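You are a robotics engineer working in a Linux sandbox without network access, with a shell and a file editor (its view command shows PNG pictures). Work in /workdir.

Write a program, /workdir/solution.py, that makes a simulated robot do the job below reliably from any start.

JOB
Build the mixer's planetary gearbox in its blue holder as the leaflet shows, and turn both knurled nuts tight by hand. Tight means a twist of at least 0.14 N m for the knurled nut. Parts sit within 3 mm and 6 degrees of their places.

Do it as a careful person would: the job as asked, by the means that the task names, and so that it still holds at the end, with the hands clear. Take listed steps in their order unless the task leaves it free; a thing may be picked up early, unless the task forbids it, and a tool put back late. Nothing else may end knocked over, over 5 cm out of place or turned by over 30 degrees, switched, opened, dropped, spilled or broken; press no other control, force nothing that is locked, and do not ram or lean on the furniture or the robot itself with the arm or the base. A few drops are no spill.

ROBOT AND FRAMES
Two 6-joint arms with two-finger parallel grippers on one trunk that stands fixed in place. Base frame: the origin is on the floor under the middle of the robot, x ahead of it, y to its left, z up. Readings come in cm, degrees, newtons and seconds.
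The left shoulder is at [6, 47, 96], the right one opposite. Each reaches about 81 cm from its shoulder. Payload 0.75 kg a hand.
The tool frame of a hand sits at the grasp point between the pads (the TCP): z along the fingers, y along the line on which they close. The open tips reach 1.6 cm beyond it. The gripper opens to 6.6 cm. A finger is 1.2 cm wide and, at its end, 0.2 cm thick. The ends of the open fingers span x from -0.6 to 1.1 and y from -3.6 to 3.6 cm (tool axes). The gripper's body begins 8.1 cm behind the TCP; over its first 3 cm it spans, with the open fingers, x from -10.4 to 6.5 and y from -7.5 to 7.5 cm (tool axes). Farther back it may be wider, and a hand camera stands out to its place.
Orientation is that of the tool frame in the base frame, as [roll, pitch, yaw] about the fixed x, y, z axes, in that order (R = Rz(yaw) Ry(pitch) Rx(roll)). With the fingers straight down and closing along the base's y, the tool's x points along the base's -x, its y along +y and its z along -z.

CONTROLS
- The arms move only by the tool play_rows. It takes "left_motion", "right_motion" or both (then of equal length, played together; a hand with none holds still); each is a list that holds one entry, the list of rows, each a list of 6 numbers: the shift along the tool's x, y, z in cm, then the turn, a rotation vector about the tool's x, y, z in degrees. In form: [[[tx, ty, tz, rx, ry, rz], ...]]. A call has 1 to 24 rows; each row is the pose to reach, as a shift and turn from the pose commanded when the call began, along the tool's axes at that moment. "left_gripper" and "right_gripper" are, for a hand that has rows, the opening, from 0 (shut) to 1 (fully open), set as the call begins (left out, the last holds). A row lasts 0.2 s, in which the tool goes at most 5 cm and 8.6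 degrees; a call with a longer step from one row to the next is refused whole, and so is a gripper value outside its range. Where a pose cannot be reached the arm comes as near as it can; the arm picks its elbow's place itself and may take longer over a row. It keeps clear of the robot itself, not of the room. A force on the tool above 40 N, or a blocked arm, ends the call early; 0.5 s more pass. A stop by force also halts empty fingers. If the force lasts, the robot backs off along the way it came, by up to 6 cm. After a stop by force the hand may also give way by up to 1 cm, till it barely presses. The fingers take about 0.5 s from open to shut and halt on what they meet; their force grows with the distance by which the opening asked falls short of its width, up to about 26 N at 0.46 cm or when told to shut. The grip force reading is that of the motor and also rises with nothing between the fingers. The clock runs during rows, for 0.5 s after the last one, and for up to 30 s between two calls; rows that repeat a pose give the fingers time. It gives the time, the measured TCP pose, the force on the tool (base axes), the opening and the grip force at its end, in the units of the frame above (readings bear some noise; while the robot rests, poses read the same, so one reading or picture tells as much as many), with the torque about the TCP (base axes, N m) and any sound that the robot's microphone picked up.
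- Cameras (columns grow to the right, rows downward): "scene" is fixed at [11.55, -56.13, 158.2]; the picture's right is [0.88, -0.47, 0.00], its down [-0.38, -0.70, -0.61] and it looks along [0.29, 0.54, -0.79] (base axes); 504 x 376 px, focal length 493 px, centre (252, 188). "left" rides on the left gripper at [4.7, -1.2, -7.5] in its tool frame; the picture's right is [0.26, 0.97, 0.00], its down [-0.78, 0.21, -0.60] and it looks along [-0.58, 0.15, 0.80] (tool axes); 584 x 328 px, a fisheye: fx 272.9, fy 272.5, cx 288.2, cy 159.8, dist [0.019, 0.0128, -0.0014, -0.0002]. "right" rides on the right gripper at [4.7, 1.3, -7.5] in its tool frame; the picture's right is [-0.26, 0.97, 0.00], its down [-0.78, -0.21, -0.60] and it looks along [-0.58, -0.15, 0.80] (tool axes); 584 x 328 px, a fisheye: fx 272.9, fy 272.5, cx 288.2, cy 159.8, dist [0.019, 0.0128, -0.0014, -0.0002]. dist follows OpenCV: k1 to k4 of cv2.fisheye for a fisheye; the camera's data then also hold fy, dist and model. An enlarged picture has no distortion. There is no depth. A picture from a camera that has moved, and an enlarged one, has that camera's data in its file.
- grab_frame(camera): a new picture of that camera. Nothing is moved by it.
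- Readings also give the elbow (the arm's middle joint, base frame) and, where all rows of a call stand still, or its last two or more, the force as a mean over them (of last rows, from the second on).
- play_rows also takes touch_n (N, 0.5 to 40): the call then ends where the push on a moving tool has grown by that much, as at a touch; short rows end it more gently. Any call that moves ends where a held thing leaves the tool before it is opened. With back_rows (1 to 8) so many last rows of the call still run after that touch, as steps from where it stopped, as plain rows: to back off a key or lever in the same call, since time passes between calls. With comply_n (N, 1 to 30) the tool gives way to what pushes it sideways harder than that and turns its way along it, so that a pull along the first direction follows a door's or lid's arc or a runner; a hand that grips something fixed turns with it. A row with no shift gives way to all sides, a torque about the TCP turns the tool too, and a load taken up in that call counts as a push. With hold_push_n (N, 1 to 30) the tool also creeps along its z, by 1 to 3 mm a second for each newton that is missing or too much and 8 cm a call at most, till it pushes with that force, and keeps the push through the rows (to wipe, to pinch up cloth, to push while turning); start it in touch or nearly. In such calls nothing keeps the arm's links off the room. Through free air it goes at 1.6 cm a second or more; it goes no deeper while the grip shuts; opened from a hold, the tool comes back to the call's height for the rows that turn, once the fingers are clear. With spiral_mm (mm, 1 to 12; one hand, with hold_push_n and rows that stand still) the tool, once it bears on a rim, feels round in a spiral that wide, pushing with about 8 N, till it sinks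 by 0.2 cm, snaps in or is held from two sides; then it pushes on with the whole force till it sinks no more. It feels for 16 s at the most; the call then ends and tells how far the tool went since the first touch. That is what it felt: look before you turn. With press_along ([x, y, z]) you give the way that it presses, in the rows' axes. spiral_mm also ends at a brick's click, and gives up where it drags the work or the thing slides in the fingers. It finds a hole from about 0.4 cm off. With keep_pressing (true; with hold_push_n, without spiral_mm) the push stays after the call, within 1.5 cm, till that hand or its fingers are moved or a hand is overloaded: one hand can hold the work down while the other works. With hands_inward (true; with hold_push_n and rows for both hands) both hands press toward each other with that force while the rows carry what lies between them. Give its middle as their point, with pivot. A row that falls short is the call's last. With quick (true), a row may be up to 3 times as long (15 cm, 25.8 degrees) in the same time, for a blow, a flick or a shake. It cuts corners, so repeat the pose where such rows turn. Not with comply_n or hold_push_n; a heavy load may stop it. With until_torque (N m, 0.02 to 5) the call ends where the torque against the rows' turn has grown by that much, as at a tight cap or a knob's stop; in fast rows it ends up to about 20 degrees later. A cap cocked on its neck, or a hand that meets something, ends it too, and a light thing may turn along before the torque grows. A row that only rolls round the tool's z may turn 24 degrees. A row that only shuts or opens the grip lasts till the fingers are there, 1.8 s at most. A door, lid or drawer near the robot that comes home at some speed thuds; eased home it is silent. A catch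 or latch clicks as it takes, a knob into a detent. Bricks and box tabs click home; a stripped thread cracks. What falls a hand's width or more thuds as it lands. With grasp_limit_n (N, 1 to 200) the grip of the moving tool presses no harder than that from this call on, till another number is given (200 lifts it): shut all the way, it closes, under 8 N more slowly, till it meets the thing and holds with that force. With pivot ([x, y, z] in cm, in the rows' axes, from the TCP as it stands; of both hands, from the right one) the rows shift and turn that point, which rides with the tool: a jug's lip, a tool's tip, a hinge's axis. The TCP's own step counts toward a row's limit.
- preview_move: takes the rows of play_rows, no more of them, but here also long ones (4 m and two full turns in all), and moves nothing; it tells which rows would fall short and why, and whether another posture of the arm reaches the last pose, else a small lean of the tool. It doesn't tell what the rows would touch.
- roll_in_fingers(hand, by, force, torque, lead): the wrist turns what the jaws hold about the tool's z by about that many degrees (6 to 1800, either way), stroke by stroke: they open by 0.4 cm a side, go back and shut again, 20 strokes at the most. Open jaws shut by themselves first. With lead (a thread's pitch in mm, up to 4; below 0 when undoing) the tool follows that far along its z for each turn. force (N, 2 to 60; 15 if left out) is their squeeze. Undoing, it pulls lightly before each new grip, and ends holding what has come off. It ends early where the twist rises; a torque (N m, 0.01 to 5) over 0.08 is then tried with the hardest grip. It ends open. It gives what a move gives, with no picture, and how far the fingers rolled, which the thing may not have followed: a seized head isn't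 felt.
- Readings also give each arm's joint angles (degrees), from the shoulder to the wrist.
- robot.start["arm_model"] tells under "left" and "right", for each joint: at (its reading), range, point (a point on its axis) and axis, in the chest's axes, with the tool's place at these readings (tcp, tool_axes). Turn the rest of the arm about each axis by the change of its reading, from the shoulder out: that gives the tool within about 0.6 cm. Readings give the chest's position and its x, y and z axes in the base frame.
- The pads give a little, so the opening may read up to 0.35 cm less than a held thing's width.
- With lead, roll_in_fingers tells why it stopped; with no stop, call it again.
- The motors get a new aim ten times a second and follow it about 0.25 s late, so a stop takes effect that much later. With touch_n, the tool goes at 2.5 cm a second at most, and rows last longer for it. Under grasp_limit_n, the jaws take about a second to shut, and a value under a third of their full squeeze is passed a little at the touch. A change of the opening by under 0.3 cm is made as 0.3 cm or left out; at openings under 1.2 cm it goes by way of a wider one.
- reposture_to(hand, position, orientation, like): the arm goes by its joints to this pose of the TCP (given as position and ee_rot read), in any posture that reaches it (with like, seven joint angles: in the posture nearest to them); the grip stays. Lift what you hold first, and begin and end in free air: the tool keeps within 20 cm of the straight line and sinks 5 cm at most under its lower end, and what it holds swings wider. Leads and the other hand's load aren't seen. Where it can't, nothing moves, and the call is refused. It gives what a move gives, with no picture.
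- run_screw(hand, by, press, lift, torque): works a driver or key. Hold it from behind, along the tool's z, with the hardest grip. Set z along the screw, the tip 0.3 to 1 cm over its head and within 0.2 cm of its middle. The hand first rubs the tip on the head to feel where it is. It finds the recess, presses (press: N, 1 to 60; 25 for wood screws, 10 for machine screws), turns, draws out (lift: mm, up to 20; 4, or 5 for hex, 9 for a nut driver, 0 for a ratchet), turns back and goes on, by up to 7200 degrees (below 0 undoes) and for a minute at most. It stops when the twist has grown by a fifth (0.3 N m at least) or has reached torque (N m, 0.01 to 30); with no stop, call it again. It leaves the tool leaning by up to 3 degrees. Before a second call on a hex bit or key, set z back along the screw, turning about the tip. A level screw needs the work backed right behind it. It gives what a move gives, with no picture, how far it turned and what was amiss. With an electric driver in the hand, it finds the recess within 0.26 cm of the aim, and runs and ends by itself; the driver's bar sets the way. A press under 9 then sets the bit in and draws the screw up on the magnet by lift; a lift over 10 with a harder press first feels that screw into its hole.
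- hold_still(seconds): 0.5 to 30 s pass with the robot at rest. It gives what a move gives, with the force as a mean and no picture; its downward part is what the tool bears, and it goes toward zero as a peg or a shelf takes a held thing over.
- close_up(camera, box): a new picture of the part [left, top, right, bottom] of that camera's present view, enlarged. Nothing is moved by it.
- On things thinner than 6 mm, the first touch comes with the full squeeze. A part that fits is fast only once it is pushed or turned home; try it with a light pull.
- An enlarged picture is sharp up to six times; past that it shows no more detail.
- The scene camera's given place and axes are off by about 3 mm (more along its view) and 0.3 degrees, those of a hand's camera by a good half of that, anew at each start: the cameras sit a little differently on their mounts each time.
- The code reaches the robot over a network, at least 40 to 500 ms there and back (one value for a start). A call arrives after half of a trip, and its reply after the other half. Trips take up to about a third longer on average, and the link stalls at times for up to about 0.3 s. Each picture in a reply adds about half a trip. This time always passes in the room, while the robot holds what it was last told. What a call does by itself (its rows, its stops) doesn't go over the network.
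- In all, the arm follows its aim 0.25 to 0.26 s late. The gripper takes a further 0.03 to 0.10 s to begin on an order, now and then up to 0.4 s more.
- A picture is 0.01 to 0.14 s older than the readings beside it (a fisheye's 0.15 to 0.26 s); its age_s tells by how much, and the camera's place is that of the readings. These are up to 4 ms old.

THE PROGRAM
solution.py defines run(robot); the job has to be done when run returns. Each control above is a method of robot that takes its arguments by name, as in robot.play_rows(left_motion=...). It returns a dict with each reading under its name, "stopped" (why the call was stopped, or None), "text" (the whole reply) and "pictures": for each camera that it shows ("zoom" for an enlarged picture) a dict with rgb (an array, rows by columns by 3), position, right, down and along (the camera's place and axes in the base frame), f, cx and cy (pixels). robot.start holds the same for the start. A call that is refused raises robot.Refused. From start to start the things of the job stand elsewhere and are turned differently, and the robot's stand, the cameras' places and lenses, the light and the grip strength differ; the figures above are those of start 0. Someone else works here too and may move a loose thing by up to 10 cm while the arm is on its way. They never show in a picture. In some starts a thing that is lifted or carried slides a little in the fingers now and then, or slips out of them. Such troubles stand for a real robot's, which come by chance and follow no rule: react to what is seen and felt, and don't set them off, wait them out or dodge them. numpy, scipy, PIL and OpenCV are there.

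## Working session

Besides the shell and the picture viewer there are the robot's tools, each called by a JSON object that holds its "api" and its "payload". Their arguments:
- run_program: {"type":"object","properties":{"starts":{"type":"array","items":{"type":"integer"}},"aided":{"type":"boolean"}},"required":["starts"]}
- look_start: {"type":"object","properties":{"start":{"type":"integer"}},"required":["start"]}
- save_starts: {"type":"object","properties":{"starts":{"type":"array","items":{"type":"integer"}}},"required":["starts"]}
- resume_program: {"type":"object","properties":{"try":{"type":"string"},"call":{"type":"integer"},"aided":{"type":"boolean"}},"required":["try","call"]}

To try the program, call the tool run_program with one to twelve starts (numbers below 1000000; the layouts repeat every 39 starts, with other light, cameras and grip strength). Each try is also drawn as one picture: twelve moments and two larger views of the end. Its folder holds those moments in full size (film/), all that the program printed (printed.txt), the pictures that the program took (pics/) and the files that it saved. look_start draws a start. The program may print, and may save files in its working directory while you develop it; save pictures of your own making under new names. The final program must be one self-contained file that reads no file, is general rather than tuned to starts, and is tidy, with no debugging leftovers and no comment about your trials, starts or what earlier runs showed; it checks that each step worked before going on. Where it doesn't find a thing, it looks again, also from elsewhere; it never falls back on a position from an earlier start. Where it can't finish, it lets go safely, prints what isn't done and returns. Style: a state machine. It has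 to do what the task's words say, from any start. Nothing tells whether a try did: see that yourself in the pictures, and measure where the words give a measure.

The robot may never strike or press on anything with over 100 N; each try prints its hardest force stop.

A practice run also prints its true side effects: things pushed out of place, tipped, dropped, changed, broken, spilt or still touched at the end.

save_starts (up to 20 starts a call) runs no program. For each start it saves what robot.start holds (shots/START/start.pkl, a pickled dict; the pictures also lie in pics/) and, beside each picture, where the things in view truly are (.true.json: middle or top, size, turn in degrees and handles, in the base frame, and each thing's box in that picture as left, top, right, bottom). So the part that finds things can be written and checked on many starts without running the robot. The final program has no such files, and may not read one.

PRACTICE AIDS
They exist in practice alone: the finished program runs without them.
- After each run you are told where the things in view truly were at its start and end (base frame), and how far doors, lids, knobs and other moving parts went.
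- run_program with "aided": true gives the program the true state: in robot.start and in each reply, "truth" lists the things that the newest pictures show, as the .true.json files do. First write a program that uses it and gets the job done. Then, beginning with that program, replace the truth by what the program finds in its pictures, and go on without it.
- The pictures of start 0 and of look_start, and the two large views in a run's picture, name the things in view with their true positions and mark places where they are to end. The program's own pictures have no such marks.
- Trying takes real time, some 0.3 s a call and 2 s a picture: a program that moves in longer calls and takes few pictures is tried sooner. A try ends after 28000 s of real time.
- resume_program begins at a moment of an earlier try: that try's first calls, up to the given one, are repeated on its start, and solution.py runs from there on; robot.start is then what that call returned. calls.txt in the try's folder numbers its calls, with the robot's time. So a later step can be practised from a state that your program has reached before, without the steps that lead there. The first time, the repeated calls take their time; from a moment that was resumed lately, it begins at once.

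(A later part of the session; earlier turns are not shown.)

```bash
cd /workdir; cat src/h_job.py
```

```text
# ----------------------------------------------------------------------------------------------
# The job.
# ----------------------------------------------------------------------------------------------


@dataclass
class Step:
    kind: Kind
    host: int | None  # the step whose part carries this one
    place: tuple  # in the host's frame
    entry: float  # the height over its seat at which it first meets the gearbox
    release: float  # the height at which the fingers have to let go


STEPS = [
    Step(HOUSING, None, (0, 0, 2.4), 1.2, 0),
    Step(LARGE_BEARING, 0, (0, 0, 1.7), 0.9, 0.5),
    Step(OUTPUT_CARRIER, 0, (0, 0, -1.6), 4.2, 0.3),
    *(Step(STEEL_PLANET, 2, (*at, 4.85), 1.15, 0.7) for at in pin_places(4)),
    Step(TALL_RING, 0, (0, 0, 2.6), 4.9, 0),
    Step(BLACK_CARRIER, 2, (0, 0, 4.9), 1.15, 0.2),
    *(Step(BRONZE_PLANET, 8, (*at, 1.77), 0.83, 0.3) for at in pin_places(3)),
    Step(SHORT_RING, 0, (0, 0, 4.6), 2.9, 0),
    Step(PINION, 8, (0, 0, 1.77), 0.9, 0),
    Step(COVER, 0, (0, 0, 6.0), 2.85, 0),
    Step(SMALL_BEARING, 14, (0, 0, 0.88), 1.95, 0.55),
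    *(Step(NUT, 0, (*at, 6.8), 0.72, 0.5) for at in STUDS),
]
PITCH = 0.08
RUN_DOWN = 2100  # how far a nut turns before it nears its seat
TIGHT = 0.14  # N m
STATIONS = [(5, -15), (9, -30), (-10, -30), (-11, -11), (-11, 9), (4, 8), (9, 29), (-9, 27)]
STANDS = [(28, 25, 0), (22, 30, 35), (22, 30, -35), (22, 5, 0), (21, -20, 30), (19, -35, 20), (19, -30, -25)]
PATIENCE = 8  # setbacks in one step


class State(enum.Enum):
    (FIND_HOLDER, CALIBRATE, SURVEY, SEARCH, CHOOSE, PICK, INSERT, SET_DOWN, CHECK, SCREW, TIGHTEN,
     NEXT_STEP, RECOVER, GIVE_UP, FINISH, END) = range(16)


class Job:
    """A state machine: each state is the method of its name, and returns the next state."""

    def __init__(self, robot):
        self.robot = robot
        self.arms = [Arm(robot, name) for name in ("left", "right")]
        self.scene = SceneCamera(robot)
        self.world = None
        self.arm = None  # the one at work; the other is parked
        self.plan = None
        self.grip = None  # the held part's pose in the tool's frame
        self.built = []
        self.stroke = None
        self.turned = 0  # by how much the step's nut has been turned
        self.failed = []  # the step's plans that did not work
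        self.failed_strokes = []
        self.setbacks = 0
        self.last_seen = None  # where a part went missing
        self.doubts = []
        self.state = self.interrupted = State.FIND_HOLDER

    def run(self):
        while self.state is not State.END:
            try:
                self.state = getattr(self, self.state.name.lower())()
            except (Trouble, self.robot.Refused) as trouble:
                print(f"{self.state.name.lower()}: {trouble}")
                self.setbacks += 1
                if self.state is State.FINISH:
                    self.state = State.END
                elif self.state is State.GIVE_UP:
                    self.state = State.FINISH
                elif self.world is None or self.setbacks > PATIENCE + 2:
                    self.state = State.GIVE_UP
                elif self.state is not State.RECOVER:
                    self.interrupted, self.state = self.state, State.RECOVER

    @property
    def step(self):
        return STEPS[len(self.built)]

    @property
    def seat(self):
        base = self.world.holder if self.step.host is None else self.built[self.step.host].frame
        return pose(carry(base, self.step.place), yaw=yaw_of(base))

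    @property
    def rest(self):
        """Where the step's part should now be, once it is let go."""
        left = max(0, self.step.release - PITCH * self.turned / 360) if self.step.kind is NUT else 0
        return shifted(self.seat, UP * left)

    def lacking(self):
        needed = collections.Counter(step.kind for step in STEPS)
        return needed - collections.Counter(thing.kind for thing in self.world.things)

    # Moving about ------------------------------------------------------------------------------

    def go(self, arm, target):
        """Travel with what the arm holds, or else with open fingers."""
        if self.arm not in (None, arm):
            self.park(self.arm)
        self.arm, arm.correction = arm, np.eye(4)
        if self.grip is None:
            arm.asked = FULL_OPENING
            travel(arm, target, self.world.foot, **{arm.name + "_gripper": 1.0})
        else:
            travel(arm, target, self.world.foot, self.plan.thing.kind.grip + 0.5)

    def park(self, arm):
        arm.correction = np.eye(4)
        travel(arm, pose(arm.chain.shoulder + (24, 0, 8), DOWN), self.world.foot if self.world else 99)

    # Getting to know the bench -----------------------------------------------------------------

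    def find_holder(self):
        holder = seek_holder(self.scene, 0.01)
        for arm in self.arms:
            self.park(arm)
        if holder is None:
            holder = seek_holder(self.scene, 0.01)
        for arm in self.arms:
            if holder is None:
                travel(arm, pose((32, arm.chain.shoulder[1] / 5, BENCH + 28), about_y(-45) @ DOWN), 99)
                holder = seek_holder(arm, 3)
                self.park(arm)
        if holder is None:
            raise Trouble("the blue holder is not to be seen")
        self.world = World(holder)
        return State.CALIBRATE

    def calibrate(self):
        """Look at the holder from several stands with each arm, and at the arm's own fingers."""
        world, seen, sights = self.world, self.world.holder, []
        for arm in self.arms:
            glimpses, before = [], len(sights)
            for distance, lean, turned in STANDS:
                target = find_viewpoint(world, arm, world.holder[:3, 3] + 2 * UP, distance, lean, turned)
                if target is None:
                    continue
                self.go(arm, target)
                doubt = 1 if len(sights) > before else 2.2
                view = arm.look(world.holder[:3, 3] + 2 * UP, 5 + 4 * doubt)
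                found = fit_holder(view, world.holder, spread_of(doubt, 2 * doubt), 2.6 * doubt)
                if found.match > 0.55:
                    sights.append((arm, arm.angles, inverse(view.frame) @ found.motion @ world.holder))
                    world.holder = solve_offsets(self.arms, sights, seen)
                if not glimpses or (len(glimpses) == 1 and lean < -25):
                    glimpses.append(arm.look_at_fingers())
            if len(sights) < before + 3:
                raise Trouble(f"the {arm.name} camera does not make out the holder")
            match, motion = fit_fingers(glimpses)
            note("fingers", match, motion[:3, 3], len(sights))
            if match > 0.5:
                arm.mount = inverse(motion) @ arm.mount
            world.holder = solve_offsets(self.arms, sights, seen)
            note(arm.offsets, world.holder[:3, 3], yaw_of(world.holder))
        self.world = World(world.holder)
        return State.SURVEY

    def look_round(self, point, fresh, lean=-20, turned=0, missed=()):
        """Look at the bench round a point, and closely at whatever is not among the fresh things."""
        world = self.world
        arm = self.arms[int(point[1] < world.holder[1, 3] / 2)]
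        target = find_viewpoint(world, arm, point, 30, lean, turned)
        if target is None:
            return
        self.go(arm, target)
        wide = arm.look_wide()
        world.note_bench(wide)
        world.things = [thing for thing in world.things if thing.fitted or not vanished(wide, thing)]
        find_block(world, wide)
        tried = length(wide.grid[1] - point) > 13
        for _ in range(16):
            known = [thing for thing in world.things if thing.fitted or thing.kind is BLOCK] + fresh
            patches = [patch for patch in unexplained(world, wide, known, 0.7, 0.6) if tried[patch].mean() < 0.6]
            if not patches:
                break
            places = wide.on_level(wide.grid[0][patches[0]], BENCH + 1)
            middle = (places.min(0) + places.max(0)) / 2
            radius = np.clip(length(places - middle).max() + 2, 5, 9)
            fresh += take_stock(world, arm.look(middle, radius), missed)
            tried |= patches[0] | (length(wide.grid[1] - middle) < 3)

    def survey(self):
        fresh = []
        for ahead, left in STATIONS:
            self.look_round(self.world.holder[:3, 3] + (ahead, left, 0), fresh)
        return State.SEARCH

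    def search(self):
        """Look again for what is lacking: first where it was last, then everywhere from other sides."""
        points = [self.world.holder[:3, 3] + (ahead, left, 0) for ahead, left in [(0, 0), *STATIONS]]
        if self.last_seen is not None:
            points = sorted([self.last_seen, *points], key=lambda point: length(point - self.last_seen))
        for lean, turned in ((-20, 0), (0, 35), (-30, -35)):
            fresh = []
            for point in points:
                if not self.lacking():
                    return State.CHOOSE
                note("lacking", [kind.name for kind in self.lacking()])
                self.look_round(point, fresh, lean, turned, self.lacking())
        if any(thing.kind is self.step.kind for thing in self.world.loose()):
            return State.CHOOSE
        print(f"The {self.step.kind.name} is not to be found.")
        return State.GIVE_UP

    # Choosing what to move ---------------------------------------------------------------------

    def choose(self):
        """Plan to fit the step's part, or first to set aside what is in the way."""
        world, step = self.world, self.step
        wanted = [thing for thing in world.loose() if thing.kind is step.kind]
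        wanted = [thing for thing in wanted if world.in_holder(thing)] or wanted
        if not wanted:
            return State.SEARCH
        for thing in world.loose():
            if thing not in wanted and world.hinders(thing, wanted) and self.plan_aside(thing):
                return State.PICK
        goal = shifted(self.seat, UP * step.release)
        self.plan = cheapest(plan_transfer(world, self.arms, thing, goal, step.entry + 3, self.failed)
                             for thing in wanted)
        if self.plan:
            self.plan.fits = True
            return State.PICK
        near = sorted(world.loose(), key=lambda thing: length(thing.middle - wanted[0].middle))
        if self.setbacks < PATIENCE and any(map(self.plan_aside, near[:3])):
            self.setbacks += 1
            return State.PICK
        world.things = [thing for thing in world.things if thing not in wanted]
        raise Trouble(f"there is no way to bring the {step.kind.name} to its place")

    def plan_aside(self, thing):
        self.plan = plan_aside(self.world, self.arms, thing, self.failed)
        return self.plan

    def next_step(self):
        self.plan.thing.fitted = True
        self.built.append(self.plan.thing)
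        self.plan, self.failed, self.failed_strokes, self.setbacks, self.turned = None, [], [], 0, 0
        return State.FINISH if len(self.built) == len(STEPS) else State.CHOOSE

    # Taking a part -----------------------------------------------------------------------------

    def locate(self, search):
        """Look at the loose part; correct where it lies and how the arm stands to the bench."""
        arm, thing, kind = self.arm, self.plan.thing, self.plan.thing.kind
        view = arm.look(thing.middle, kind.size * 0.6 + search + 0.6)
        others = [(*body, 0.05) for body in self.world.bodies(thing)]
        spread = resting_spread(kind, thing.frame, search, 0.4)
        match, frame = fit_part(view, kind, thing.frame, spread, others, search)
        note("locate", kind.name, match, gap(frame, thing.frame))
        if match < 0.45 or kind.colour not in view.colours_of(kind.shape, frame, others):
            raise Trouble(f"the {kind.name} is not where it was")
        level = frame if tipped(frame) else tilted_to(frame, tilt_of(thing.frame), kind.middle(frame))
        sunk = kind.heights(thing.frame)[0] - kind.heights(level)[0]
        # A picture tells the distance of a small part less surely than the arm knows its height.
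        ray = unit(kind.middle(frame) - view.eye) * np.clip((3.3 / kind.width) ** 2, 0.5, 2.5)
        along = ray * ray[2] * sunk / (1 + ray[2] ** 2)
        thing.frame = shifted(level, np.r_[along[:2], sunk])
        arm.correct(shifted(frame, along) @ inverse(thing.frame), view)

    def pick(self):
        plan = self.plan
        arm, thing, kind = plan.arm, plan.thing, plan.thing.kind
        note("==", kind.name, arm.name, plan.lean, plan.pick_yaw, plan.place_yaw, plan.cost, "" if plan.fits else "ASIDE", thing.middle, tilt_of(thing.frame))

        def target(height=0.0):
            return shifted(tool_for(kind, thing.frame, plan.lean, plan.pick_yaw), UP * height)

        tool = target()
        above = kind.heights(thing.frame)[1] - carry(tool, TIP_CORNERS)[:, 2].min() + 2.5
        back = -unit(tool[:3, 2] * (1, 1, 0)) * above * max(0, math.tan(lean_of(tool) * RAD) - 0.2)
        self.go(arm, shifted(target(above), back))
        self.locate(1.7)
        arm.grip(open_for(kind))
        near = min(1.2, above - 2)
        arm.glide(arm.line(arm.tool, target(above - 1.7)) + arm.line(target(above - 1.7), target(near)), 0.5)
        self.locate(0.4)
        arm.settle(target(0.5), within=0.12)
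        arm.settle(target(0.06), within=0.1, under=0.1)
        arm.grip(0, 12)
        arm.grip(0)
        note("opening", arm.opening, arm.miss(target(), PINCH))
        if not arm.holds(kind):
            raise Trouble(f"the fingers did not shut on the {kind.name}")
        self.grip = squared(inverse(arm.tool) @ thing.frame, kind)
        arm.rise(5, 0.5)
        self.check_grip(self.look_at_held())
        return State.INSERT if plan.fits else State.SET_DOWN

    def look_at_held(self):
        kind = self.plan.thing.kind
        return self.arm.look(kind.middle(self.arm.tool @ self.grip), kind.size * 0.55 + 0.8)

    def follow_grip(self, view):
        """Follow the part in the fingers: by a little, or by more if it has clearly slid."""
        arm, thing, kind = self.arm, self.plan.thing, self.plan.thing.kind
        held = arm.tool @ self.grip
        spread = spread_of([0.1, 0.1, 0.03], 0.2)
        spread[3:, 3:] += 9 * bool(kind.period) * np.outer(held[:3, 2], held[:3, 2])
        match, frame = refine([view], kind, held, spread, reach=0.15)
        slid = refine([view], kind, held, spread_of(0.3, [4, 4, 6]), search=0.7)
        if max(match, slid[0]) < 0.55 or slid[0] > match + 0.08:
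            slid = best([slid, fit_slid(view, kind, held, arm.tool)])
        note("grip", match, gap(frame, held), *(("SLID", slid[0], gap(slid[1], held)) if slid[0] > match + 0.08 else ()))
        if slid[0] > match + 0.08:
            match, frame = slid
        if match > 0.4:
            thing.frame, self.grip = frame, inverse(arm.tool) @ frame
< truncated lines 312-314 >
...ef check_grip(self, view):
        if not (self.arm.holds(self.plan.thing.kind) and self.follow_grip(view)):
            raise Trouble(f"the {self.plan.thing.kind.name} is not in the fingers as it should be")

    # Putting it in -----------------------------------------------------------------------------

    def sight_gearbox(self, height, search=0.0):
        """Look at the gearbox; correct how the arm stands to it, and how far its carrier has turned."""
        arm, world, thing = self.arm, self.world, self.plan.thing
        point = self.seat[:3, 3] + UP * height
        view = arm.look(point, 5.5)

        def in_front():
            frame = thing.frame if self.grip is None else arm.tool @ self.grip
            return [] if thing.fitted else [(thing.kind.shape, frame, 0.08)]

        found = fit([view], world.gearbox(), point, spread_of(0.4, 0.7), in_front(), search, 0.25)
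        note("gearbox", found.match, found.count, gap(found.motion @ pose(point), pose(point)))
        if found.match < 0.3 and not search:
            found = fit([view], world.gearbox(), point, spread_of(0.6, 1), in_front(), 1.5, 0.25)
        if found.match < 0.3:
            raise Trouble("the gearbox does not look as it should")
        arm.correct(found.motion, view)
        if self.built:
            follow_gearbox(world, view, in_front())
        for first, last in ((2, 7), (8, 13)):
            if first < len(self.built) <= last:
                follow_carrier(world, view, self.built[first], in_front())
        return view

    def carrying_to(self, goal, height):
        """The tool's pose that holds the part so high over its goal."""
        plan, kind = self.plan, self.plan.thing.kind
        turned = yaw_of(inverse(goal) @ tool_for(kind, goal, plan.lean, plan.place_yaw) @ self.grip)
        turned = 180 * round(turned / 180) if kind.eared else turned
        return shifted(goal, UP * height) @ pose(yaw=turned) @ inverse(self.grip)

    def lower(self):
        """Feed the held part down. Where it is held up at the entry, feel round under a light push."""
        arm, step, foot = self.arm, self.step, self.grip[:3, 3]
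        free, touches, held_at = [arm.force[2]], 0, np.inf
        trace = []
        for count in range(80):
            miss = arm.miss(self.carrying_to(self.seat, step.release), foot)
            height, aside = step.release - miss[2], length(miss[:2])
            push, inside = arm.force[2] - np.median(free), height < step.entry - 0.5
            trace.append("%.2f/%.2f/%.0f" % (height - step.entry, aside, push))
            if height < held_at - 0.25:
                touches, held_at = 0, height
            nearly = -miss[2] < min(0.25, (step.entry - step.release) / 3)
            if miss[2] > -0.06 or touches > (2 if nearly else 4 if step.kind is NUT else 8 if inside else 26):
                break
            if push > (4.5 if inside and not nearly else 2.5) and height < step.entry + 0.3:
                touches += 1
                if touches > 3 and not inside:
                    miss[:2] += heading(55.0 * touches)[:2] * min(0.2, 0.02 + 0.012 * touches)
                miss[2] = np.clip((push - (7 if inside else 5)) / 25, -0.08, 0.15)
            elif height > step.entry - 0.15:
                miss[2] = -np.clip(height - step.entry - 0.1, 0.2 if aside < 0.08 + count / 300 else 0.02, 0.3)
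            else:
                miss[2] = max(miss[2] - 0.05, -0.4)
                miss[:2] *= max(0, 1 - 0.05 / aside)
            if height > step.entry + 0.15:
                free.append(arm.force[2])
            arm.approach(miss, foot)
        note("down", *trace, "left", height - step.release)
        if push > 2.5:
            arm.relax()

    def insert(self):
        arm, step, kind, entry = self.arm, self.step, self.step.kind, self.step.entry

        def target(height):
            return self.carrying_to(self.seat, height)

        def watch(search=0.0):
            self.check_grip(self.sight_gearbox(entry, search))
            miss = arm.miss(target(0), self.grip[:3, 3])
            note("seen", miss, "over entry", -miss[2] - entry)
            return -miss[2], length(miss[:2])

        def home(height, aside, tried):
            if kind is NUT:
                return height < entry + 0.1 and aside < 0.09 + 0.02 * tried
            return (height < step.release + (0.3 if aside < 0.07 else 0.15)
                    or height < entry - (2 if tried < 2 else 0.35))

        self.go(arm, target(max(entry + 1.5, BENCH + 10.5 - self.seat[2, 3] - kind.grip)))
        height, _ = watch(1.0)
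        if height > entry + 1.7:
            arm.glide(arm.line(arm.tool, target(height)) + arm.line(target(height), target(entry + 1.2)), 0.4)
        for tried in range(4):
            arm.settle(target(entry + 0.6), self.grip[:3, 3], 0.12)
            watch()
            self.lower()
            if home(*watch(), tried):
                self.let_go(target(self.rest[2, 3] - self.seat[2, 3]) @ self.grip)
                return State.CHECK
            show_truth(kind)
            arm.slide(target(entry + 0.9), 0.2)
        raise Trouble(f"the {kind.name} does not go in")

    def let_go(self, resting):
        """Open as far as there is room, and rise."""
        arm, thing, kind = self.arm, self.plan.thing, self.plan.thing.kind
        points = self.world.obstacles(resting[:3, 3] + UP * kind.grip, thing)
        widths = [width for width in np.linspace(open_for(kind), kind.width + 0.5, 4)
                  if self.world.clearance(shifted(arm.tool, UP * 0.2), width, points) > 0.1]
        thing.frame, self.grip = resting, None
        arm.grip(max(widths, default=kind.width + 0.5))
        arm.rise(max(3, max(kind.heights(resting)[1] + 3, BENCH + 12) - arm.tool[2, 3]), 0.4)
        arm.grip(FULL_OPENING)

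    def see_seated(self, view):
        """The step's part's pose if the view shows it in its place, else None."""
        thing, kind = self.plan.thing, self.step.kind
        others = [(*body, 0.02) for body in self.world.bodies(thing)]
        start = pose(self.rest[:3, 3], yaw=yaw_of(thing.frame))
        match, frame = fit_part(view, kind, start, resting_spread(kind, start, 0.1, 0.3), others)
        miss = frame[:3, 3] - start[:3, 3]
        note("placed", match, gap(frame, start))
        if match < 0.5 or length(miss[:2]) > 0.22 or abs(miss[2]) > 0.45:
            return None
        thing.frame = pose(start[:3, 3] + np.clip(miss, -0.06, 0.06) * (0.5, 0.5, 0), yaw=yaw_of(frame))
        return frame

    def check(self):
        """See that the part sits in its place; if one view leaves a doubt, look from other sides."""
        world, thing, kind, views = self.world, self.plan.thing, self.step.kind, []
        thing.frame = pose(self.rest[:3, 3], yaw=yaw_of(thing.frame))
        for stand in (None, (-25, 0), (5, 40), (5, -40)):
            target = stand and find_viewpoint(world, self.arm, carry(self.seat, UP * kind.height), 18, *stand)
            if target is not None:
                self.go(self.arm, target)
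            views.append(self.sight_gearbox(kind.grip, 1.0 if stand else 0.0))
            if self.see_seated(views[-1]) is not None:
                return State.SCREW if kind is NUT else State.NEXT_STEP
        others = [(*body, 0.02) for body in world.bodies(thing)]
        match, frame = fit_caught(views[1:], kind, thing.frame, self.step.entry, others)
        note("caught", match, gap(frame, thing.frame))
        print(f"check: the {kind.name} does not sit in its place")
        self.failed.append(self.plan)
        self.plan, self.turned, self.setbacks = None, 0, self.setbacks + 1
        if match > 0.5:
            thing.frame = frame
        else:
            world.things.remove(thing)
            self.last_seen = world.holder[:3, 3]
        return State.SEARCH if self.setbacks < PATIENCE else State.GIVE_UP

    def set_down(self):
        """Put the held part on the bench, feeling for it."""
        arm, plan, kind = self.arm, self.plan, self.plan.thing.kind
        self.go(arm, self.carrying_to(plan.goal, 3))
        self.follow_grip(self.look_at_held())
        arm.slide(self.carrying_to(plan.goal, 1.5), 0.4)
        arm.settle(self.carrying_to(plan.goal, 1.2), self.grip[:3, 3], 0.3)
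        free = [arm.force[2]]
        trace = []
        for _ in range(30):
            miss = arm.miss(self.carrying_to(plan.goal, -1), self.grip[:3, 3])
            trace.append("%.2f/%.0f" % (-1 - miss[2], arm.force[2]))
            if miss[2] > 0 or (miss[2] > -1.7 and arm.force[2] > np.median(free[:4]) + 4):
                break
            free.append(arm.force[2])
            arm.approach(np.r_[0, 0, -0.2, miss[3:]], self.grip[:3, 3])
        note("set down", *trace)
        arm.relax()
        resting = arm.tool @ self.grip
        if kind.reversible or not tipped(resting):
            resting = tilted_to(resting, 0, resting[:3, 3])
        self.let_go(shifted(resting, -UP * self.world.drop(kind, resting)))
        self.locate(0.8)
        self.plan = None
        return State.CHOOSE

    # Turning a nut -----------------------------------------------------------------------------

    def watch_nut(self, search=0.0):
        """The nut's height over its seat."""
        self.sight_gearbox(1, search)
        frame = self.see_seated(self.arm.look(NUT.middle(self.rest), 2.2))
        nut_truth(self, self.turned)
        if frame is None:
            raise Trouble("the nut is not where it should be on its stud")
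        return frame[2, 3] - self.seat[2, 3]

    def reach_nut(self, spans, depth, opening):
        """Plan a stroke, and bring the open fingers round the nut. Returns its height."""
        stroke = self.stroke = plan_stroke(self.world, self.arms, self.plan.thing, self.seat,
                                           spans, depth, opening, self.failed_strokes)
        note("strokes", stroke.arm.name, stroke.lean, stroke.first, stroke.span)
        self.go(stroke.arm, stroke.tool(self.rest, height=3 + depth))
        self.watch_nut(1.0)
        self.arm.grip(opening)
        self.arm.slide(stroke.tool(self.rest, height=1.3 + depth), 0.4)
        height = self.watch_nut()
        self.arm.settle(stroke.tool(self.rest), under=0.2)
        return height

    def turn_nut(self, force=200):
        """One stroke, there and back. Returns the twist at its end."""
        arm, stroke = self.arm, self.stroke
        arm.settle(stroke.tool(self.rest), within=0.15, under=0.2)
        if force:
            arm.grip(0, force)
            if not arm.holds(NUT):
                raise Trouble("the fingers did not shut on the nut")
        stroke.play(self.rest, 0, 1)
        twist, miss = arm.torque[2], arm.miss(stroke.tool(self.rest, 1), PINCH)
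        note("stroke", self.turned, force, arm.torque, arm.force, arm.opening, miss, stroke.drift)
        if force:
            arm.grip(stroke.opening)
            self.turned += stroke.span
            if self.turned < RUN_DOWN:
                stroke.drift[:2] -= 0.5 * miss[:2]
        stroke.play(self.rest, 1, 0)
        return twist

    def screw(self):
        """Run the nut down its stud in long strokes."""
        if self.turned + 120 <= RUN_DOWN:
            began, height = self.turned, self.reach_nut(range(30, 121, 10), 0, 3.2)
            for count in range((RUN_DOWN - began) // self.stroke.span):
                self.turn_nut(200 if count else 12)
                if count % 5 == 1:
                    self.watch_nut()
            if height - self.watch_nut() < PITCH * (self.turned - began) / 360 - 0.25:
                self.turned = began
                raise Trouble("the nut does not come down")
            self.arm.rise(3, 0.3)
        return State.TIGHTEN

    def tighten(self):
        """Go on in short strokes with a low, hard grip, till the fingers have slipped on the nut
        several times under a twist that is tight. The first strokes, with open fingers, tell what
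        twist the arm's own friction shows."""
        self.reach_nut([40], 0.45, 2.8)
        idle = np.median([self.turn_nut(0) for _ in range(3)])
        slips = []
        for count in range(45):
            twist = self.turn_nut() - idle
            if twist > 0.06:
                slips.append(twist)
            if len(slips) >= 7 and np.percentile(slips[-7:], 70) >= TIGHT or len(slips) == 20:
                break
            if count % 6 == 5:
                self.watch_nut()
        note("tight", idle, np.array(slips))
        if len(slips) < 7:
            raise Trouble("the nut does not get tight")
        if max(slips) < TIGHT:
            self.doubts.append(f"a nut took only about {max(slips):.2f} N m before the fingers slipped")
        self.arm.rise(3.5, 0.3)
        self.watch_nut(0.6)
        return State.NEXT_STEP

    # When things go wrong ----------------------------------------------------------------------

    def recover(self):
        """Get the hand free, and find out where things stand."""
        world, arm, plan, state = self.world, self.arm, self.plan, self.interrupted
        if arm:
            arm.send([arm.aim])
        if plan and self.grip is not None and arm.opening > 0.4:
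            self.failed.append(plan)
            arm.rise(2 + self.step.entry, 0.2)
            self.plan = plan_aside(world, [arm], plan.thing, self.failed, plan) or plan
            return State.GIVE_UP if self.plan is plan else State.SET_DOWN
        self.grip = None
        if arm:
            if arm.asked == 0:
                arm.grip(arm.opening + 0.8)
            arm.rise(max(2, BENCH + 13 - arm.tool[2, 3]), 0.3)
        if self.setbacks >= PATIENCE:
            return State.GIVE_UP
        if plan is None:
            return state
        if state in (State.SCREW, State.TIGHTEN):
            self.failed_strokes.append(self.stroke or plan)
            return State.CHECK
        self.failed.append(plan)
        if state is State.CHECK or (state is State.INSERT and length((arm.tool - self.seat)[:2, 3]) < 6):
            return State.CHECK
        world.things.remove(plan.thing)
        self.plan, self.last_seen = None, np.r_[arm.tool[:2, 3], BENCH]
        return State.SEARCH

    def give_up(self):
        """Leave what is still in the hand on whatever lies under it."""
        arm = self.arm
        if self.grip is not None:
            with contextlib.suppress(Trouble):
                arm.slide(shifted(arm.tool, UP * (BENCH + 1 - arm.tool[2, 3])), 0.2, touch_n=6)
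            self.grip = None
            arm.grip(arm.opening + 1)
            arm.rise(8, 0.3)
        return State.FINISH

    def finish(self):
        undone = [step.kind.name for step in STEPS[len(self.built):]] + self.doubts
        print("Not done: " + ", ".join(undone) if undone else "The gearbox is built and its nuts are tight.")
        if self.arm:
            self.park(self.arm)
        return State.END


def run(robot):
    Job(robot).run()
```

```bash
cd /workdir; cat src/e_arm.py; cat src/f_world.py | head -180
```

```text
# ----------------------------------------------------------------------------------------------
# The arms.
# ----------------------------------------------------------------------------------------------

JOINTS = [0, 1, 3, 4, 5, 6]
SHOULDER = 1
PLAY = np.array([0.3, 1.7, 0.3, 0.3, 0.2, 0.4])  # how far a joint's aim turns back before it follows
SIDE_LEAD = 0.8  # how far the aim may lie beside a tool that is held up


class Trouble(Exception):
    """A step did not go as planned."""


class Chain:
    """The angles of an arm's six joints against the pose of its tool."""

    def __init__(self, model, chest):
        at = np.array(model["at"])[JOINTS]
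        _, self.shoulder, elbow, _, wrist, _ = np.array(model["point"])[JOINTS] + chest
        self.limits = np.array(model["range"])[JOINTS].T
        self.sense = np.sign(model["axis"][0][2])
        upper = elbow - self.shoulder
        self.upper, self.fore = length(upper), length(wrist - elbow)
        self.hand = length(model["tcp"] + chest - wrist)
        self.crook = math.atan2(upper @ heading(self.sense * at[0]), upper[2]) / RAD - at[1]

    def forward(self, angles):
        swing, shoulder, elbow, twist, bend, roll = angles
        base = about_z(self.sense * swing)
        fore = base @ about_y(shoulder + elbow)
        tool = fore @ about_z(self.sense * twist) @ about_y(bend) @ about_z(self.sense * roll)
        return pose(self.shoulder + self.upper * base @ about_y(shoulder + self.crook)[:, 2]
                    + self.fore * fore[:, 2] + self.hand * tool[:, 2], tool)

    def backward(self, tool):
        """The angles for a pose, with the elbow up and the wrist bent forward; None if too far."""
        x, y, z = tool[:3, 3] - self.hand * tool[:3, 2] - self.shoulder
        span = math.hypot(x, y, z)
        if not 10 < span < self.upper + self.fore:
            return None
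        swing = math.atan2(y, x) / RAD
        elbow = math.acos((span ** 2 - self.upper ** 2 - self.fore ** 2) / (2 * self.upper * self.fore))
        shoulder = math.atan2(math.hypot(x, y), z) - math.atan2(
            self.fore * math.sin(elbow), self.upper + self.fore * math.cos(elbow))
        wrist = (about_z(swing) @ about_y((shoulder + elbow) / RAD)).T @ tool[:3, :3]
        return np.array([self.sense * swing, shoulder / RAD - self.crook, elbow / RAD + self.crook,
                         self.sense * math.atan2(wrist[1, 2], wrist[0, 2]) / RAD,
                         math.acos(min(1.0, wrist[2, 2])) / RAD,
                         self.sense * math.atan2(wrist[2, 1], -wrist[2, 0]) / RAD])

    def nearest(self, tool, angles):
        """The angles for a pose that lies close to the one at the given angles."""
        for _ in range(4):
            rates = self.rates(angles)
            angles = angles + np.linalg.solve(rates.T @ rates + 1e-4 * np.eye(6),
                                              rates.T @ gap(tool, self.forward(angles)))
        return angles

    def rates(self, angles):
        here = self.forward(angles)
        return np.stack([gap(self.forward(angles + step), here) for step in np.eye(6) / 100], 1) * 100


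class Arm:
    """One arm. Its motors lag behind their aim and the tool lies off their readings; poses given
    to it and read from it are true ones, as well as the pictures have shown them."""

    def __init__(self, robot, name):
        self.robot, self.name = robot, name
        self.chain = Chain(robot.start["arm_model"][name], np.array(robot.start["chest position"]))
        self.note(robot.start)
        self.aim = self.chain.forward(self.angles)
        self.lens = View(robot.start["pictures"][name])
        self.given_mount = self.mount = inverse(self.aim) @ self.lens.frame
        self.offsets = np.zeros(6)
        self.correction = np.eye(4)
        self.lag = np.array([-0.1, -1.8, 0.3, 0.0, -0.5, -0.2])
        self.play = PLAY / 2
        self.asked = FULL_OPENING

    def note(self, reply):
        rotation = Rotation.from_euler("xyz", reply[self.name + "_ee_rot"], degrees=True)
        self.angles = self.chain.nearest(pose(reply[self.name + "_position"], rotation.as_matrix()),
                                         np.array(reply[self.name + "_joint angles"])[JOINTS])
        self.opening = reply[self.name + "_opening"]
        self.force = np.array(reply[self.name + "_wrist_force"])
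        self.torque = np.array(reply[self.name + "_wrist_torque"])

    @property
    def tool(self):
        return self.tool_at(self.angles)

    def tool_at(self, angles):
        return self.correction @ self.chain.forward(angles + self.offsets)

    def angles_for(self, tool):
        angles = self.chain.backward(inverse(self.correction) @ tool)
        return None if angles is None else angles - self.offsets

    def strain(self, tool):
        """How awkward a pose is for the arm: 0 at ease, 1 or more where it must not be sent."""
        angles = self.angles_for(tool)
        if angles is None:
            return 9.0
        low, high = self.chain.limits
        room = np.minimum(angles - low, high - angles).min()
        return max(0.0, (12 - room) / 8, (50 - angles[2]) / 24, (30 - angles[4]) / 18,
                   (abs(angles[3]) - 100) / 40)

    def send(self, aims, **options):
        """Send the motors' aim through these poses. Returns why it was stopped, if it was."""
        for first in range(0, len(aims), 24):
            back = inverse(self.aim)
            rows = [[*(back @ aim)[:3, 3].tolist(), *turn_of((back @ aim)[:3, :3]).tolist()]
                    for aim in aims[first:first + 24]]
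            reply = self.robot.play_rows(**{self.name + "_motion": [rows]}, **options)
            self.note(reply)
            self.aim = aims[first + len(rows) - 1]
            if reply["stopped"]:
                self.aim = self.chain.forward(self.angles)
                return reply["stopped"]
        return None

    @property
    def lead(self):
        return self.chain.nearest(self.aim, self.angles) - self.angles

    def drive(self, path, **options):
        """Run the joints' aim through these angles."""
        aims = [self.aim]
        for aim in map(self.chain.forward, path):
            start, way = aims[-1], gap(aim, aims[-1])
            count = int(max(length(way[:3]) / 4.8, length(way[3:]) / 8.3)) + 1
            aims += [between(start, aim, (k + 1) / count) for k in range(count)]
        stopped = self.send(aims[1:], **options)
        if stopped:
            self.play = PLAY / 2
            raise Trouble(stopped)

    def follow(self, path, **options):
        """Run the joints through these angles, leading each by its usual lag in the way it goes."""
        aims, last = [], self.angles
        for angles in path:
            before = self.play
            self.play = np.where(np.abs(angles - last) > 0.015, PLAY * (angles > last), before)
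            if abs(self.play - before)[SHOULDER] > 0.6:
                aims.append(last + self.lag + self.play)
            aims.append(angles + self.lag + self.play)
            last = angles
        self.drive(aims, **options)
        self.lag = self.lag + np.clip(last - self.angles, -0.6, 0.6) / 4

    def glide(self, path, pace=1.0, **options):
        """Follow a line of joint angles, easing in and out."""
        path = np.vstack([self.angles, path])
        tools = [self.chain.forward(angles) for angles in path]
        ways = np.array([gap(*pair) for pair in itertools.pairwise(tools)])
        marks = np.cumsum(np.r_[0, np.maximum(length(ways[:, :3]) / 3, length(ways[:, 3:]) / 7)])
        marks /= pace
        ease = min(marks[-1] / 2, 1.5)
        count = int(marks[-1] + 2 * ease) + 2
        speed = np.minimum(np.arange(count) + 0.7, np.arange(count)[::-1] + 0.3).clip(0, 2 * ease + 0.01)
        times = np.cumsum(speed) / speed.sum() * marks[-1]
        self.follow(np.stack([np.interp(times, marks, joint) for joint in path.T], 1), **options)

    def through(self, tools):
        """Joint angles for these poses."""
        path = [self.angles_for(tool) for tool in tools]
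        if any(angles is None for angles in path):
            raise Trouble("out of reach")
        return path

    def line(self, start, end):
        """Joint angles along the straight line between two poses."""
        way = gap(end, start)
        count = int(max(length(way[:3]), length(way[3:]) / 3)) + 1
        return self.through(between(start, end, (k + 1) / count) for k in range(count))

    def slide(self, target, pace=0.6, **options):
        self.glide(self.line(self.tool, target), pace, **options)

    def rise(self, height, pace):
        """Go straight up, at first slowly."""
        start = self.tool
        self.slide(shifted(start, UP * 1.2), 0.15)
        self.slide(shifted(start, UP * height), pace)

    def miss(self, target, point):
        """Shift of a point of the tool, and turn, that are left to the target."""
        return np.r_[carry(target, point) - carry(self.tool, point), gap(target, self.tool)[3:]]

    def approach(self, miss, point):
        """One fine step. A joint that turns back gets lost in its play, so few of them do."""
        rates = self.chain.rates(self.angles + self.offsets)
        rates[:3] += np.cross(rates[3:].T * RAD, self.tool[:3, :3] @ point).T
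        weights = np.array([50, 50, 12, 2, 2, 1])
        gains = np.r_[0.65, 0.65, 0.85, [np.clip(length(miss[3:]) / 3, 0.4, 0.9)] * 3]
        weighted = np.vstack([rates * weights[:, None], 1.5 * np.eye(6)])
        wanted = np.r_[miss * weights * gains, np.zeros(6)]
        ways, choices = np.where(self.play > PLAY / 2, 1, -1), []
        for signs in map(np.array, itertools.product((1, -1), repeat=6)):
            amounts, left = nnls(weighted * signs, wanted)
            bother = (signs != ways) @ [2, 9 * (ways[SHOULDER] > 0), 3, 1, 2, 0.1]
            choices.append((left ** 2 + bother, amounts * signs))
        change = min(choices, key=lambda choice: choice[0])[1]
        lead = self.lead - 0.6 * PLAY * ways * (change * ways < -0.01)
        sideways = rates[:2] @ lead
        if length(sideways) > SIDE_LEAD:
            lead -= np.linalg.solve(rates, np.r_[sideways - SIDE_LEAD * unit(sideways), np.zeros(4)])
        if change[SHOULDER] > 0.01:
            lead[SHOULDER] = max(self.lead[SHOULDER], self.lag[SHOULDER] + PLAY[SHOULDER] - 0.4)
        elif change[SHOULDER] < -0.01:
            lead[SHOULDER] = min(self.lead[SHOULDER], self.lag[SHOULDER] + 0.3)
        self.play = np.where(np.abs(change) > 0.01, PLAY * (change > 0), self.play)
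        self.drive([self.angles + lead + share * change for share in (0.7, 1)])

    def settle(self, target, point=PINCH, within=0.08, under=0.3):
        """Bring a point of the tool to where it lies in the target pose, or at most so far under."""
        for tried in range(24):
            miss, slack = self.miss(target, point), max(1, tried / 8)
            if (length(miss[:2]) < within * slack and -0.1 < miss[2] / slack < under
                    and length(miss[3:]) < 1.2 * slack):
                return
            if tried % 7 == 4 and length(miss[3:]) > 1.5 * slack:  # fine steps mend no tilt
                self.slide(shifted(target, UP * 0.6), 0.3)
            else:
                self.approach(np.r_[miss[:2], max(miss[2], -0.4), miss[3:]], point)
        raise Trouble("the arm does not get to its place")

    def relax(self):
        """Take the downward push off the tool."""
        lead = self.lead
        lead[SHOULDER] = min(lead[SHOULDER], self.lag[SHOULDER] + PLAY[SHOULDER] - 0.5)
        self.drive([self.angles + lead])

    def grip(self, opening, force=200):
        self.asked = float(np.clip(opening, 0, FULL_OPENING))
        return self.send([self.aim], grasp_limit_n=force,
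                         **{self.name + "_gripper": self.asked / FULL_OPENING})

    def holds(self, kind):
        return self.asked == 0 and abs(self.opening + 0.1 - kind.width) < 0.3

    def look(self, point, radius):
        """An enlarged picture of what lies round a point."""
        self.lens.frame = self.tool @ self.mount
        reply = self.robot.close_up(camera=self.name, box=self.lens.box_round(point, radius))
        return self.view_of(reply["pictures"]["zoom"])

    def look_wide(self):
        return self.view_of(self.robot.grab_frame(camera=self.name)["pictures"][self.name])

    def look_at_fingers(self):
        """A picture of the open fingers, placed in the tool's frame."""
        view = self.look(carry(self.tool, [0.3, 0, 1]), 4.5)
        view.blockers, view.frame = [], self.mount
        return view

    def correct(self, motion, view):
        """Take in that the world appeared in a view as if moved so."""
        back = inverse(motion)
        self.correction = back @ self.correction
        view.frame = back @ view.frame
        view.blockers = [(shape, back @ frame, grow) for shape, frame, grow in view.blockers]

    def view_of(self, picture):
        self.angles = self.chain.nearest(camera_frame(picture) @ inverse(self.given_mount), self.angles)
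        view = View(picture, self.tool @ self.mount)
        view.blockers.append((fingers(round(self.opening, 1)), self.tool, 0.06))
        return view
# ----------------------------------------------------------------------------------------------
# What is known of the bench, and how the gripper gets at things on it.
# ----------------------------------------------------------------------------------------------

TRAVEL = BENCH + 13.5
DOWN = np.diag([-1.0, 1, -1])
WORK_AREA = ((-24, 24), (-43, 40))  # ahead of and to the left of the holder
CELL = 0.4


def leaflet_corners(foot, right, left):
    return [(foot + x, y, BENCH + z) for y in (right, left) for x, z in ((0, 0), (15, 27), (25, 0))]


@dataclass(eq=False)
class Thing:
    kind: Kind
    frame: np.ndarray
    fitted: bool = False

    @property
    def body(self):
        return self.kind.shape, self.frame

    @property
    def middle(self):
        return self.kind.middle(self.frame)

    def clashes(self, other):
        """Whether the two cannot both be there."""
        apart = length((self.middle - other.middle)[:2])
        if self.kind is other.kind:
            return apart < max(1.7, 0.7 * self.kind.width)
        alike = abs(self.kind.height - other.kind.height) < 2 or tipped(self.frame) or tipped(other.frame)
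        return apart < 1.2 and alike and BLOCK not in (self.kind, other.kind)


class World:
    def __init__(self, holder):
        self.holder = holder
        self.things = []
        ahead, across = (np.arange(*ends, CELL) for ends in WORK_AREA)
        self.cells = np.stack(np.broadcast_arrays(ahead[:, None], across, 0), -1) + holder[:3, 3]
        self.green = np.zeros(self.cells.shape[:2], bool)
        self.bench = self.green.copy()
        self.raise_walls()

    def note_bench(self, view):
        """Take in where a view shows the bare bench."""
        green = view.sample(view.project(self.cells), view.colours["green"].astype(np.float32)) > 0.9
        green[green] = view.sees(self.cells[green])
        self.green |= ndimage.binary_opening(green)
        if self.green.any():
            rim = cv2.convexHull(np.argwhere(self.green)[:, ::-1].astype(np.int32))
            self.bench = cv2.fillConvexPoly(self.green.astype(np.uint8), rim, 1) > 0
        self.raise_walls()

    def raise_walls(self):
        """Leaflets stand in a row behind the holder, except where the bench was seen to go on."""
        xs, ys = self.cells[:, 0, 0], self.cells[0, :, 1]
        ends = np.where(self.green, xs[:, None], 0).max(0)[np.abs(ys - self.holder[1, 3]) < 14]
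        foot = self.holder[0, 3] + np.clip(np.percentile(ends, 70) - self.holder[0, 3], 8.5, 11)
        gaps = self.green[(xs > foot + 2.5) & (xs < foot + 11)].sum(0) > 1
        edges = np.r_[-150, ys, 150]
        self.leaflets, self.foot = Shape(), foot
        for run, in ndimage.find_objects(ndimage.label(~np.r_[False, gaps, False])[0]):
            right, left = edges[run][[0, -1]]
            if left - right > 9:
                self.leaflets.hull(leaflet_corners(foot, right, left))
        self.walls = Shape().box((0, 150), (-150, 150), (0, BENCH)).box((-40, 18), (-70, 70), (0, 89))
        for side in ((-150, ys[0]), (ys[-1], 150)):
            self.walls.box((xs[0], 150), side, (0, BENCH + 7))
        self.walls.hulls += self.leaflets.hulls

    def on_bench(self, places):
        cells = np.round((places[..., :2] - self.cells[0, 0, :2]) / CELL).astype(int) + 1
        rows, columns = np.moveaxis(np.clip(cells, 0, np.array(self.bench.shape) + 1), -1, 0)
        return np.pad(self.bench, 1)[rows, columns]

    def gearbox(self):
        return [(HOLDER, self.holder)] + [thing.body for thing in self.things if thing.fitted]

    def loose(self):
        return [thing for thing in self.things if not thing.fitted and thing.kind is not BLOCK]

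    def in_holder(self, thing):
        return length((thing.middle - self.holder[:3, 3])[:2]) < 4.5 and thing.frame[2, 3] > BENCH + 0.7

    def hinders(self, thing, wanted):
        """Whether a loose thing stands on a wanted one, or stands tall beside the holder."""
        if length((thing.middle - self.holder[:3, 3])[:2]) < 8 and thing.kind.heights(thing.frame)[1] > BENCH + 2.6:
            return True
        return not tipped(thing.frame) and self.support(thing.kind, thing.frame[:3, 3])[0] in wanted

    def bodies(self, but=None):
        return [(HOLDER, self.holder)] + [thing.body for thing in self.things if thing is not but]

    def enter(self, thing):
        """Note a loose thing, in the place of whatever was believed to lie there."""
        self.things = [other for other in self.things if other.fitted or not thing.clashes(other)] + [thing]

    def support(self, kind, place):
        """What a part that stands over this place rests on, if not the bench, and at what height."""
        for thing in self.things:
            x, y, _ = carry(inverse(thing.frame), place)
            if thing.kind is BLOCK and abs(x) < 2.3 and abs(y) < 9.6:
                return thing, BENCH + (2.0 if kind is BLACK_CARRIER else BLOCK.height)
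            if (thing.kind.reversible and not thing.fitted and kind.height > 2.5 and kind is not BLOCK
                    and math.hypot(x, y) < thing.kind.width / 2 + 0.1):
                return thing, thing.frame[2, 3] + thing.kind.height
        x, y, _ = carry(inverse(self.holder), place)
        return None, BENCH + 0.6 * (abs(x) < 4.3 and abs(y) < 5.6)

    def drop(self, kind, frame):
        """How far a part in this pose is above the bench, the holder's plate or the block."""
        skin = carry(frame, kind.shape.skin)
        floor = np.full(len(skin), BENCH)
        blocks = [(thing.frame, (2.3, 9.6), BLOCK.height) for thing in self.things if thing.kind is BLOCK]
        for base, half, height in [(self.holder, (4.2, 5.5), 0.6), *blocks]:
            over = (np.abs(carry(inverse(base), skin)[:, :2]) < np.array(half) - 0.2).all(1)
            floor[over & (height < 1 or over.mean() > 0.5)] = BENCH + height
        return (skin[:, 2] - floor).min()

    def obstacles(self, place, but=None):
        """Points on everything that stands round a place."""
        points = np.vstack([carry(frame, shape.skin) for shape, frame in self.bodies(but)])
        away = length(points[:, :2] - place[:2])
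        return points[(away < 22) & (points[:, 2] > place[2] - 2.5)]

    def clearance(self, tool, opening, points):
        """The gripper's room, less an allowance that grows with the distance from its tips."""
        hand = fingers(round(opening, 1))
        corners = np.vstack(hand.corners + PALM.corners)
        reach = length(corners - PINCH)
        corners = carry(tool, corners)
        room = (self.walls.distance(corners) - 0.07 * reach)[reach > opening / 2 + 2].min()
        local = carry(inverse(tool), points[points[:, 2] > corners[:, 2].min() - 0.03])
        allowance = 0.04 * np.maximum(1.6 - local[:, 2], 0)
        for shape, near in ((hand, (np.abs(local[:, 0]) < 4.2) & (local[:, 2] < 2.6)),
                            (PALM, local[:, 2] < -5.5)):
            near &= np.abs(local[:, 1]) < 8.5
            room = (shape.distance(local[near]) - allowance[near]).min(initial=room)
        return room


def grasp(kind, lean, yaw):
    """The tool's pose in the frame of a part that it holds. The fingers lean about the line on
    which they close: with the camera below them for a positive lean, else with it above."""
    rotation = about_z(yaw) @ about_y(-lean) @ DOWN
    to_corner = np.clip(lean / 75, -0.2, 0.2)
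    height = kind.grip + 0.5 * math.cos(lean * RAD) + (0.5 - abs(to_corner)) * abs(math.sin(lean * RAD))
    return pose(UP * height - rotation @ (PINCH + (to_corner, 0, 0)), rotation)


def tool_for(kind, frame, lean, yaw):
    """The tool's pose that holds a part in this pose, with the fingertips clear of what it lies on."""
    tool = (frame if kind.eared else unspun(frame)) @ grasp(kind, lean, yaw)
    if tipped(frame):
        return shifted(tool, UP * max(0, kind.heights(frame)[0] + 0.12 - carry(tool, TIP_CORNERS)[:, 2].min()))
    return tool


def squared(grip, kind):
    """Where the shutting pads bring a part that stands so in the tool's frame."""
    pinch = carry(grip, UP * (kind.grip + 0.3))
    tilt = np.cross(grip[:3, 2], grip[:3, 2] * (1, 0, 1)) / RAD
    return nudge(np.r_[0, -pinch[1], 0, tilt], pinch) @ grip


def stances(world, arm, thing, frame, opening, rise, leans=range(-50, 51, 5)):
    """The cost of each lean and yaw at which the arm can hold a part in this pose."""
    kind, costs = thing.kind, {}
    points = world.obstacles(carry(frame, UP * kind.grip), thing)
    if kind.eared:
        ears = length(kind.shape.skin[:, :2]) > kind.width / 2 + 0.15
        points = np.vstack([points, carry(frame, kind.shape.skin[ears])])
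    for lean, yaw in itertools.product(leans, range(0, 360, 180 if tipped(frame) else 10)):
        tool = tool_for(kind, frame, lean, yaw)
        strain = max(arm.strain(tool), arm.strain(shifted(tool, UP * rise)))
        if strain < 1:
```

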